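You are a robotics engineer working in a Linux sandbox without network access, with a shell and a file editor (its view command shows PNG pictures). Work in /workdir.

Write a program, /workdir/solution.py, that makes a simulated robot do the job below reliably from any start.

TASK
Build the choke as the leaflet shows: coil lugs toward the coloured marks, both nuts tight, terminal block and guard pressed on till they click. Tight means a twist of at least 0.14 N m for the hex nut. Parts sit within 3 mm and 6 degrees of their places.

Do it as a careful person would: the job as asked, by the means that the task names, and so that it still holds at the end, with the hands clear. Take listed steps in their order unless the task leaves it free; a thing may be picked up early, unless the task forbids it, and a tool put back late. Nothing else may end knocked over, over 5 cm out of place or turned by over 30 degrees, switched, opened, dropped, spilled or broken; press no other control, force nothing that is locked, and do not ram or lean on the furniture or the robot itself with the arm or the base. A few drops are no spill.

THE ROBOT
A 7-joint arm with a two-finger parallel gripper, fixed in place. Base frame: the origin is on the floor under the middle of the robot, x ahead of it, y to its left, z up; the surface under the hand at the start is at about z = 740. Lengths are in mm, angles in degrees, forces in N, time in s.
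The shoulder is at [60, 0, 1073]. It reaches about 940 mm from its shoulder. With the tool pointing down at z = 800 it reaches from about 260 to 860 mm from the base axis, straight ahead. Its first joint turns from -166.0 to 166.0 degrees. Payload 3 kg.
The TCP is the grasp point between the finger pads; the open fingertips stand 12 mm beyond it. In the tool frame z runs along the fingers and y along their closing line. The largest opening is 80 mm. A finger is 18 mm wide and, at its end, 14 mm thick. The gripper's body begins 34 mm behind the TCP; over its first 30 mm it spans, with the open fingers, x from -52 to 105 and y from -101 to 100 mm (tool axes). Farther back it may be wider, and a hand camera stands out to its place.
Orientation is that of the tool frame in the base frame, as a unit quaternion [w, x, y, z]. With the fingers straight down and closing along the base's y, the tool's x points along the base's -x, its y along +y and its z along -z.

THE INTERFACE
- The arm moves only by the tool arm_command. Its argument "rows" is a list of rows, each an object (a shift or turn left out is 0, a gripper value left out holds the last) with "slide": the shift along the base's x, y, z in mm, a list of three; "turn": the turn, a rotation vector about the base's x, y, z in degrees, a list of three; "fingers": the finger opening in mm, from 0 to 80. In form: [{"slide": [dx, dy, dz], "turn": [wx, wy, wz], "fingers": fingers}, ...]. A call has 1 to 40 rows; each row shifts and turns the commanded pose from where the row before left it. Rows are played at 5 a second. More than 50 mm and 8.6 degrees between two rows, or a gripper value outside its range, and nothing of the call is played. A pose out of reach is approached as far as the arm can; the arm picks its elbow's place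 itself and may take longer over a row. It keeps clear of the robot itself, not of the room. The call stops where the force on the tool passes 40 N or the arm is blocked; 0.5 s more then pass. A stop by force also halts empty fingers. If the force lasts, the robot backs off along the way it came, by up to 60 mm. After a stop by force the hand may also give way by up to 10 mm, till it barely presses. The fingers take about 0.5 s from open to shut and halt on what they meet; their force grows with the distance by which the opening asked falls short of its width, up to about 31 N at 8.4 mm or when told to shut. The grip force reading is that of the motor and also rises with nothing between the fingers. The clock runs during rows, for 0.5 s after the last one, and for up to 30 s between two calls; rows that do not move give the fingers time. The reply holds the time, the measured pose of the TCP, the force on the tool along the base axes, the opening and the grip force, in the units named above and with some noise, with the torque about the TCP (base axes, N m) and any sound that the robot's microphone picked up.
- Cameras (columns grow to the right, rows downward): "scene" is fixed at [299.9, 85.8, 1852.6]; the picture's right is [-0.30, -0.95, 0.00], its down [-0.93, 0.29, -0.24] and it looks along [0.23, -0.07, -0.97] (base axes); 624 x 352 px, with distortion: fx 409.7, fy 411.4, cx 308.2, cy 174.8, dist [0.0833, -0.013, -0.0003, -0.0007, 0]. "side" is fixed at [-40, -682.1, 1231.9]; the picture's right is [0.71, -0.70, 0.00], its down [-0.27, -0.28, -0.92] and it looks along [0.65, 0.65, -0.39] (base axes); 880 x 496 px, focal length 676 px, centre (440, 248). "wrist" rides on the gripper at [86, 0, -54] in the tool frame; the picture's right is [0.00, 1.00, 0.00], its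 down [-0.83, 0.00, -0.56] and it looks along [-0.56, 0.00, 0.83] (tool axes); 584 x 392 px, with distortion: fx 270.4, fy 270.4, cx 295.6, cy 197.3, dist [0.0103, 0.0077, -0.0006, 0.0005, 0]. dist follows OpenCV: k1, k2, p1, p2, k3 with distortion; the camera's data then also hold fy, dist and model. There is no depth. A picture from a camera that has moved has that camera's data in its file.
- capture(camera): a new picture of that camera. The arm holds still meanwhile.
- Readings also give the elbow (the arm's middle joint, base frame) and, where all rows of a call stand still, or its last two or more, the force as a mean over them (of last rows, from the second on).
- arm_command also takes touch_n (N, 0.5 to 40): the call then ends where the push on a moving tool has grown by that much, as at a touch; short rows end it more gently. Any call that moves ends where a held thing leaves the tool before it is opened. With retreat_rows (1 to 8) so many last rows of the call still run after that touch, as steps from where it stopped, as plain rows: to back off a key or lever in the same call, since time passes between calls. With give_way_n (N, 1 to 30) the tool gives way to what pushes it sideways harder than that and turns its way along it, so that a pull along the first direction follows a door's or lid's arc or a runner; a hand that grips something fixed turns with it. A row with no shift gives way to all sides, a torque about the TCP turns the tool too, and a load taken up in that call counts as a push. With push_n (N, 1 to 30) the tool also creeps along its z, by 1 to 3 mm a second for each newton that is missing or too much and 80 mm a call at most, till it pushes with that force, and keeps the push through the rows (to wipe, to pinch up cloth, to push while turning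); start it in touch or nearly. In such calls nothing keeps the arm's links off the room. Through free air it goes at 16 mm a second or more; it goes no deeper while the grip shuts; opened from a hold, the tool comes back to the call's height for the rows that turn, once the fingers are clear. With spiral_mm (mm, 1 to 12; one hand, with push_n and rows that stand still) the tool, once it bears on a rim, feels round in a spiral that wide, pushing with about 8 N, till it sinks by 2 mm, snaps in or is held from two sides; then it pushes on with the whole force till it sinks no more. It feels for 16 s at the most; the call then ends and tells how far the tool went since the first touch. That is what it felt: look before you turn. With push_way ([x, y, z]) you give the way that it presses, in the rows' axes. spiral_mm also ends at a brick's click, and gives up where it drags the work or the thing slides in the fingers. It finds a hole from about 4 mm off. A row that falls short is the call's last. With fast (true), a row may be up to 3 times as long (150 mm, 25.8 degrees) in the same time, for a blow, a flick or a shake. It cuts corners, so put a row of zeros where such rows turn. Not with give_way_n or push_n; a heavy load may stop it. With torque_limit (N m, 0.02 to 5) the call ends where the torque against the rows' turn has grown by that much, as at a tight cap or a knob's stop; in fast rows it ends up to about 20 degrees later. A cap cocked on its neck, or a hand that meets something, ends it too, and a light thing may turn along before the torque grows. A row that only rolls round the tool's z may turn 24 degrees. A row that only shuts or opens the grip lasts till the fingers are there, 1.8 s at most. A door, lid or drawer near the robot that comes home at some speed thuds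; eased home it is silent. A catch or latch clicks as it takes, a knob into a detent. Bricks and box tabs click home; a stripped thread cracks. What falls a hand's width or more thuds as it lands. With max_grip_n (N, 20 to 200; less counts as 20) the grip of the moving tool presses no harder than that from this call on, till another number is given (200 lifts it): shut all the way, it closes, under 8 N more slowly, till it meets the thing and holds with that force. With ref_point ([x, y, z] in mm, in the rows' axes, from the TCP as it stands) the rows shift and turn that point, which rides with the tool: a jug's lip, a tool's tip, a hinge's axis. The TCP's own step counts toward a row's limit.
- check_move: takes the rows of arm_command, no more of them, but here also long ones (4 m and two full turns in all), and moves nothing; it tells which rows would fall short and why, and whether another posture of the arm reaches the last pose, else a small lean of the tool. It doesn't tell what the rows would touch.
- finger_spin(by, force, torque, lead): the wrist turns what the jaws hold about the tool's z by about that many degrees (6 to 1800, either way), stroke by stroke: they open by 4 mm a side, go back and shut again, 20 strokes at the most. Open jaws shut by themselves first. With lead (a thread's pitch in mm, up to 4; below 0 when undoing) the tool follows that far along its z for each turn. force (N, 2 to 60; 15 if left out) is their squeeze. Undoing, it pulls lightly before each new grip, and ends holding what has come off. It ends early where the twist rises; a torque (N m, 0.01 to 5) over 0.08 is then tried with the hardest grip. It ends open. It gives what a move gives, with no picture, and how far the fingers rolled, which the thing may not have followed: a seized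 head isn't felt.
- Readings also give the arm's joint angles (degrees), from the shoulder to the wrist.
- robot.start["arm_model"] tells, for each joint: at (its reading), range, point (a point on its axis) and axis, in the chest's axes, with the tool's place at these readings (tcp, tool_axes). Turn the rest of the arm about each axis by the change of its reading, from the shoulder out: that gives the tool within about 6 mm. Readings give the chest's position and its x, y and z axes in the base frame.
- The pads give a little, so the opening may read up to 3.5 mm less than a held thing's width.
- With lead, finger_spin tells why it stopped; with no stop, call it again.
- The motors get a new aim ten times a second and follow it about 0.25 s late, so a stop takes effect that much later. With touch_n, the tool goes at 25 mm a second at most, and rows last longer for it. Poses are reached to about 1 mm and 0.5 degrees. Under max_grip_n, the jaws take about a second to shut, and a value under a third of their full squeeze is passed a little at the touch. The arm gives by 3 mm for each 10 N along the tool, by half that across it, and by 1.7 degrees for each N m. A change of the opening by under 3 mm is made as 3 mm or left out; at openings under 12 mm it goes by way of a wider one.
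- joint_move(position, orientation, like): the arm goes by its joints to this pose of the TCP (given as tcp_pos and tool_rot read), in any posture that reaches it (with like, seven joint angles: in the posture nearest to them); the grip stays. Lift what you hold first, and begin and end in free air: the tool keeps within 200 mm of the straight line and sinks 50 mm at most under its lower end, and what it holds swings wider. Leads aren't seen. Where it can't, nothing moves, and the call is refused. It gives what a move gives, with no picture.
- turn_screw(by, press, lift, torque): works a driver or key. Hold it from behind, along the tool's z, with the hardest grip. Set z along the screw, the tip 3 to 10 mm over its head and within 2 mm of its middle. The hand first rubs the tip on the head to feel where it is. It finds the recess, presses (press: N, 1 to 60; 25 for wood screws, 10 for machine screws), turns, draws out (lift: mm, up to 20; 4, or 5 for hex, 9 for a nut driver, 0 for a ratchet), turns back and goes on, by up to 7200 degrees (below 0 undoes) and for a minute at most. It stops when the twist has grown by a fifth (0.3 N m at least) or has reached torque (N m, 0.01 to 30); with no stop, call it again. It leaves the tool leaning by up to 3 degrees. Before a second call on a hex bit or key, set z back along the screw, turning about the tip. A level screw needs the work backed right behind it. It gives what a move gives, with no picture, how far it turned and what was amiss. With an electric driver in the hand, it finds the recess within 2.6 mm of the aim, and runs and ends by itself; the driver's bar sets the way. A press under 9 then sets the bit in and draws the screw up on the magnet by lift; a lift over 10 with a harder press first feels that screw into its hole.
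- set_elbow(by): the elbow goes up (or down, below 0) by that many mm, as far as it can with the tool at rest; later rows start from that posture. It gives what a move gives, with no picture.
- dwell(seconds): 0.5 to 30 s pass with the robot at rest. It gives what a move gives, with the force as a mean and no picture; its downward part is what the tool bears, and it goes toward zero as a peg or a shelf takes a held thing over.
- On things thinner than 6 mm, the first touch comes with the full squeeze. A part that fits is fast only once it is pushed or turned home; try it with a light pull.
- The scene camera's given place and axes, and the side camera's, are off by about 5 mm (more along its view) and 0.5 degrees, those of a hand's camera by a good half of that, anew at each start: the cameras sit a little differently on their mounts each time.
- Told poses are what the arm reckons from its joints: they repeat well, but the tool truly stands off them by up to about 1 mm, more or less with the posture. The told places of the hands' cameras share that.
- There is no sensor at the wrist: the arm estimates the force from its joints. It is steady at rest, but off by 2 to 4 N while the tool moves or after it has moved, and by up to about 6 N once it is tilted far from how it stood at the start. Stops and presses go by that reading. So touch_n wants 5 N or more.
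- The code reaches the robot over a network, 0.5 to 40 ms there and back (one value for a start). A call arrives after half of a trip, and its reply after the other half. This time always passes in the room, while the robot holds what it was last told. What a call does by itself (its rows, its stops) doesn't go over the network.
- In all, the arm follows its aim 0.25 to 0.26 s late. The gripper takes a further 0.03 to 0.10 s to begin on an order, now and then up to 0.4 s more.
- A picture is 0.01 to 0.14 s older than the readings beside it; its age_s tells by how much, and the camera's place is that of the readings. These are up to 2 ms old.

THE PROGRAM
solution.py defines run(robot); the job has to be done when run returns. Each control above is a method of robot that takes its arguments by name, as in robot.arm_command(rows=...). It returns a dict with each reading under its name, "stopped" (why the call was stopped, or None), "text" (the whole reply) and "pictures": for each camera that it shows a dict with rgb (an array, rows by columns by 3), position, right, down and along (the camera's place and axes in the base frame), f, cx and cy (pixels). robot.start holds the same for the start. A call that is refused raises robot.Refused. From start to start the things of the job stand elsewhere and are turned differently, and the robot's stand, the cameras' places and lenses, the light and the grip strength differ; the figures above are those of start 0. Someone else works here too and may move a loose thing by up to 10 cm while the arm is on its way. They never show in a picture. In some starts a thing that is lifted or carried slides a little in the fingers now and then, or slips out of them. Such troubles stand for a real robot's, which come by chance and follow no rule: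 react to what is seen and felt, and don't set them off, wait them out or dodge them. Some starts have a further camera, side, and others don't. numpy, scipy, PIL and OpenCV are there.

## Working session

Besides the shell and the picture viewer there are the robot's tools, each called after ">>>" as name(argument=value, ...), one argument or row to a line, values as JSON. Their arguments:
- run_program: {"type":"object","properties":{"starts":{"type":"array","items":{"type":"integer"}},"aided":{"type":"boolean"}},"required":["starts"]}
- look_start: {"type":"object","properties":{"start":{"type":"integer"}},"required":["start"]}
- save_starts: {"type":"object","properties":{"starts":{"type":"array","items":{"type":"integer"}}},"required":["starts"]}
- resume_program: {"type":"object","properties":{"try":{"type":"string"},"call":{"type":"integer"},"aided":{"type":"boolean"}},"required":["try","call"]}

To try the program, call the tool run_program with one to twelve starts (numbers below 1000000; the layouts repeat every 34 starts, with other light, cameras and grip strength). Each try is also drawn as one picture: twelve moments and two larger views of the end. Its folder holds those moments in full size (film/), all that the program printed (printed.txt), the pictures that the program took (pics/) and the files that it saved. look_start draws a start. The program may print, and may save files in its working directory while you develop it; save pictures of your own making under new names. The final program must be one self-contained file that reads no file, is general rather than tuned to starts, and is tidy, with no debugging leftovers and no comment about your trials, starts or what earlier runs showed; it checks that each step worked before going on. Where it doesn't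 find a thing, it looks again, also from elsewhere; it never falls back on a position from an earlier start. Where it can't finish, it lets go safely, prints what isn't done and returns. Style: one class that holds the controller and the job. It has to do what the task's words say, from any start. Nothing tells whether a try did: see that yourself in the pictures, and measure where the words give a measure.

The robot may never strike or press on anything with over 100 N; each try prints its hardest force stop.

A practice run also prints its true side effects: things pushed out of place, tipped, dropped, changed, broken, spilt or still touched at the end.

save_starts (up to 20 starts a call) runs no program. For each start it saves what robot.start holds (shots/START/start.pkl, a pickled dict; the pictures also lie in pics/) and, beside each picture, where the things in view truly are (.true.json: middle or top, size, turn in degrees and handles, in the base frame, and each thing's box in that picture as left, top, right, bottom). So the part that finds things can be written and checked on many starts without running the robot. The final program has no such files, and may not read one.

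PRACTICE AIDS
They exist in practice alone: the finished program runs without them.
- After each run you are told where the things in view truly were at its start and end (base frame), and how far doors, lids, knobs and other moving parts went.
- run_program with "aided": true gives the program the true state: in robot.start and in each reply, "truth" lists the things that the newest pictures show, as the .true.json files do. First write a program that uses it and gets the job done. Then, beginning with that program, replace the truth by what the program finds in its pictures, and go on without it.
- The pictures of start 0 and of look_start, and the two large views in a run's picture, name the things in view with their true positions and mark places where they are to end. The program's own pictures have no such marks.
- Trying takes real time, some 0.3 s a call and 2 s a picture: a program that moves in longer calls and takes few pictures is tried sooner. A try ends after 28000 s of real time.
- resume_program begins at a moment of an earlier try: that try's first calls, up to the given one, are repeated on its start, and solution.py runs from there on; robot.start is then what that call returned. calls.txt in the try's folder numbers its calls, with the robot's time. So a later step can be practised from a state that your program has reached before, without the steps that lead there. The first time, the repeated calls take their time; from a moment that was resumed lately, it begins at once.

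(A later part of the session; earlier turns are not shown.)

View /workdir/v/a.png

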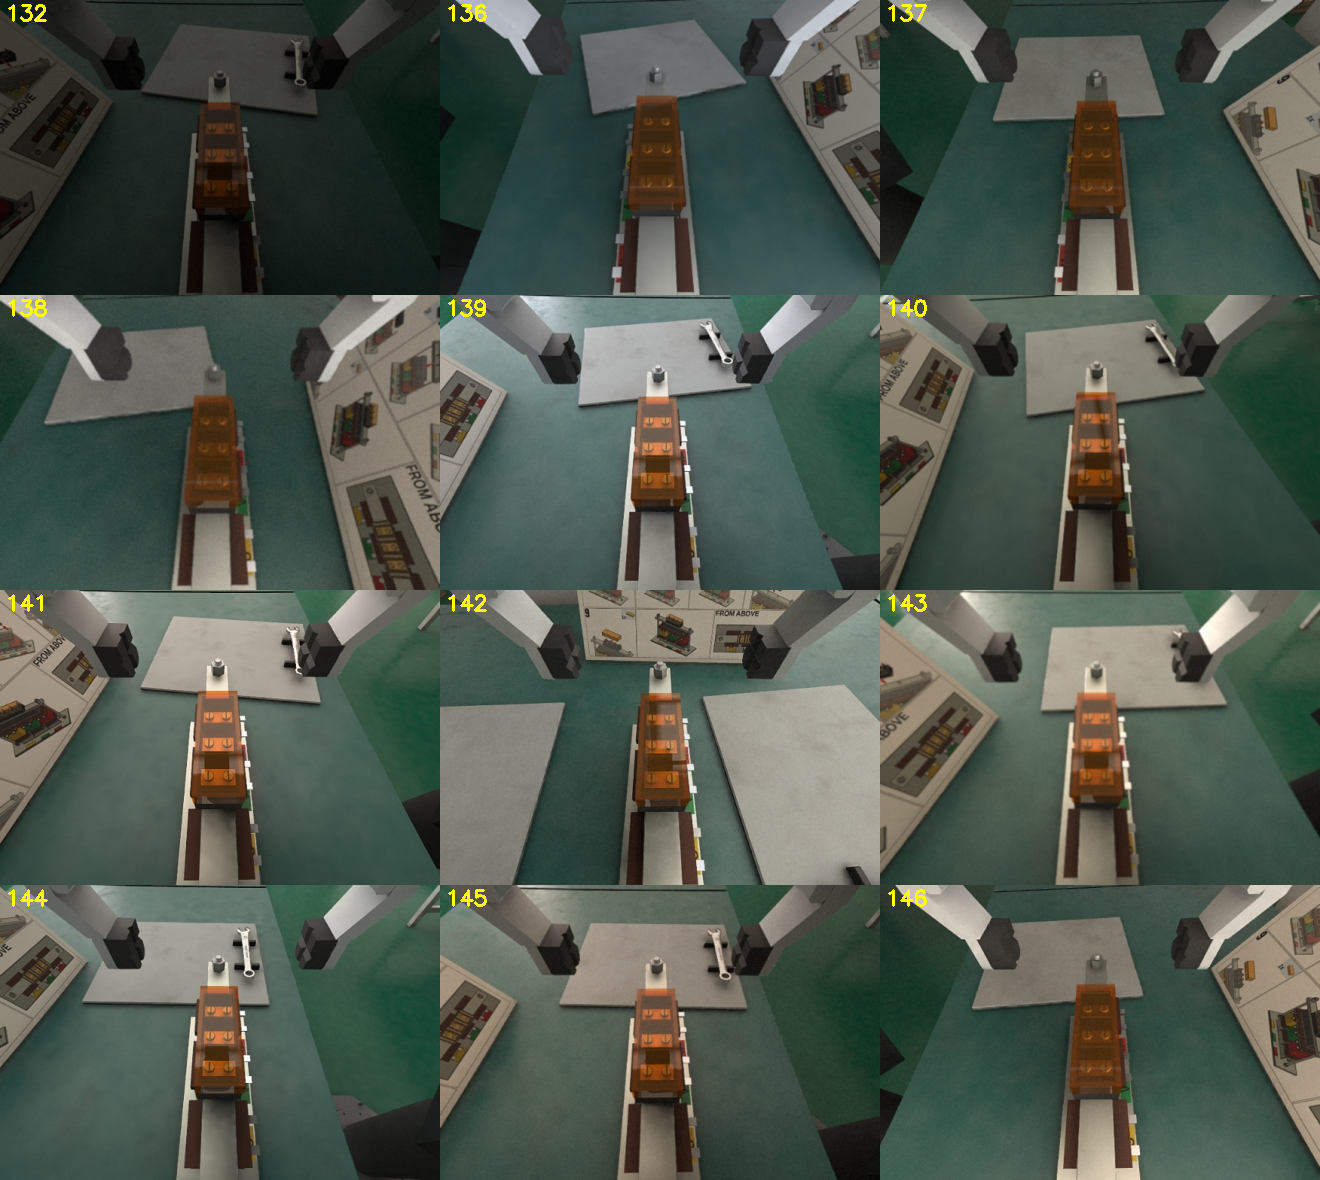

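View /workdir/runs/032_start138/film.png

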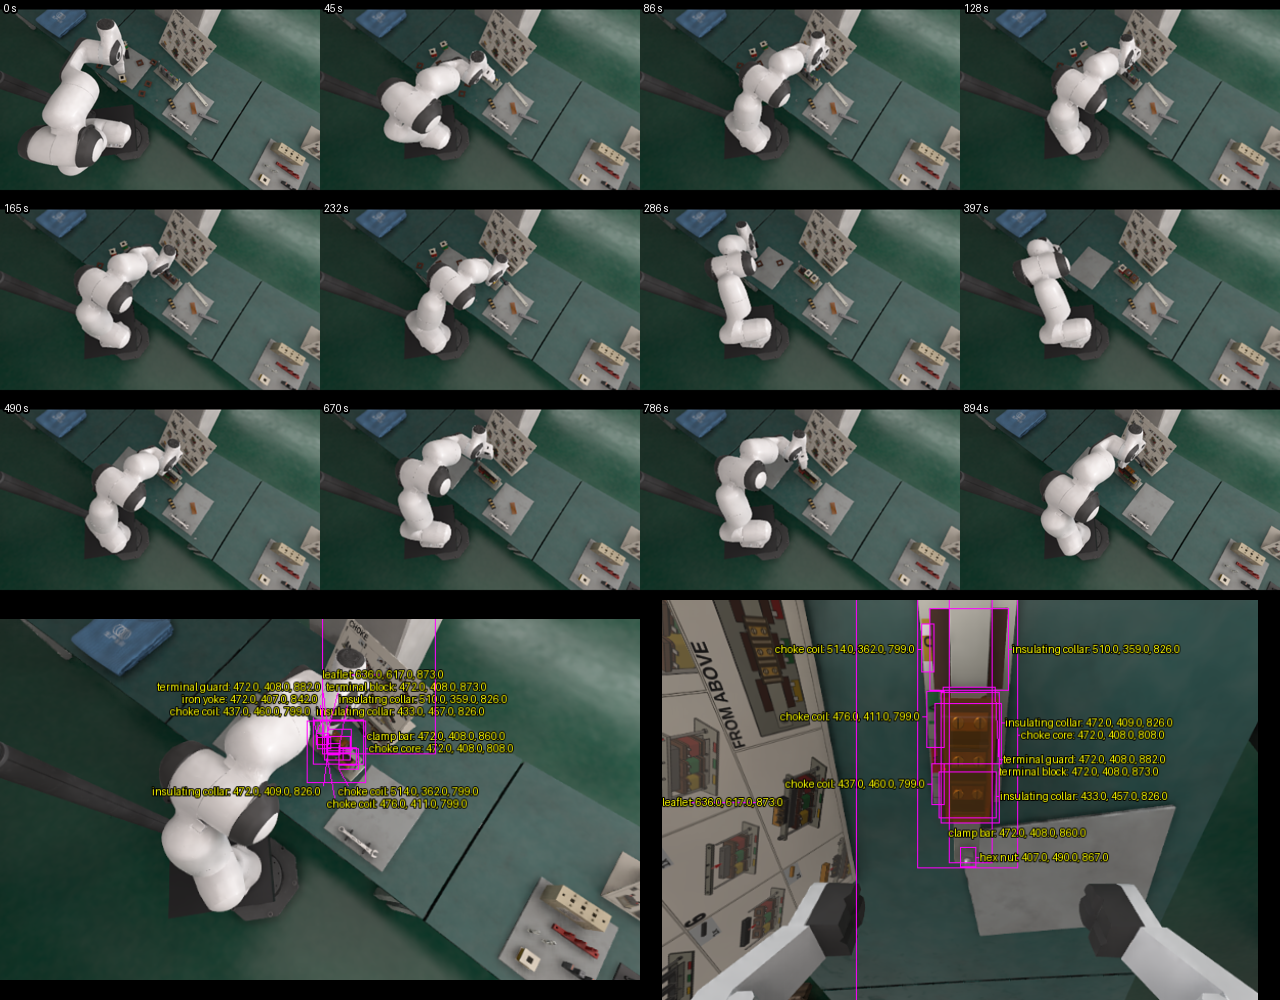

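```bash
cd /workdir && ls runs/032_start138/pics | grep png | tail -30; grep -n -i "finger_spin" runs/032_start138/calls.txt | cut -c1-220; python - <<'E'
import glob, cv2, numpy as np, os
fs=sorted(glob.glob('runs/032_start138/pics/*wrist.png'))[-20:]
ims=[]
for f in fs:
    im=cv2.imread(f); im=cv2.resize(im,(390,262))
    cv2.putText(im,os.path.basename(f)[:3],(4,20),cv2.FONT_HERSHEY_SIMPLEX,0.7,(0,255,255),2)
    ims.append(im)
rows=[np.hstack(ims[i:i+4]) for i in range(0,20,4)]
cv2.imwrite('v/b138.png',np.vstack(rows))
E
```

```text
478_wrist.png
484_wrist.png
490_wrist.png
497_wrist.png
503_wrist.png
509_wrist.png
515_wrist.png
522_wrist.png
524_wrist.png
540_wrist.png
545_wrist.png
559_wrist.png
565_wrist.png
573_wrist.png
582_wrist.png
590_wrist.png
597_wrist.png
600_wrist.png
607_wrist.png
609_wrist.png
611_wrist.png
614_wrist.png
625_wrist.png
627_wrist.png
629_wrist.png
635_wrist.png
638_wrist.png
640_wrist.png
643_wrist.png
653_wrist.png
```

View /workdir/v/b138.png

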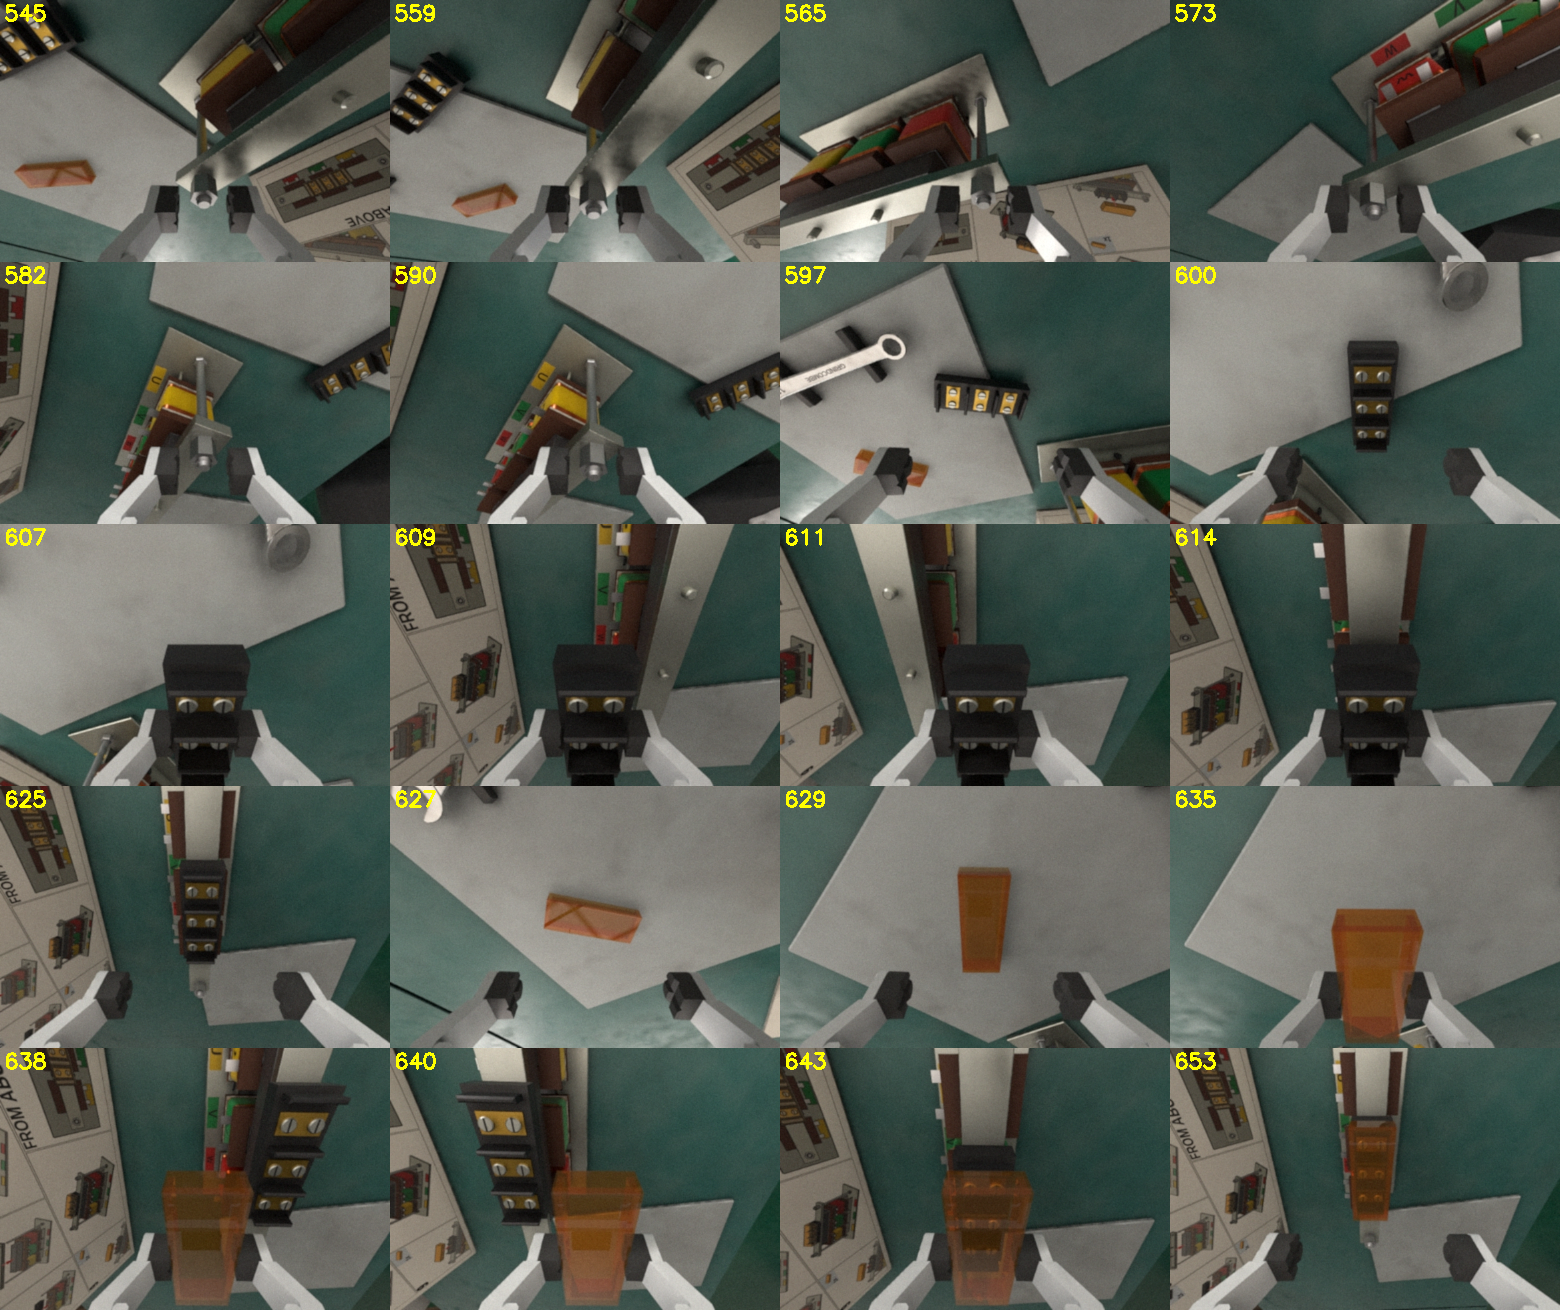

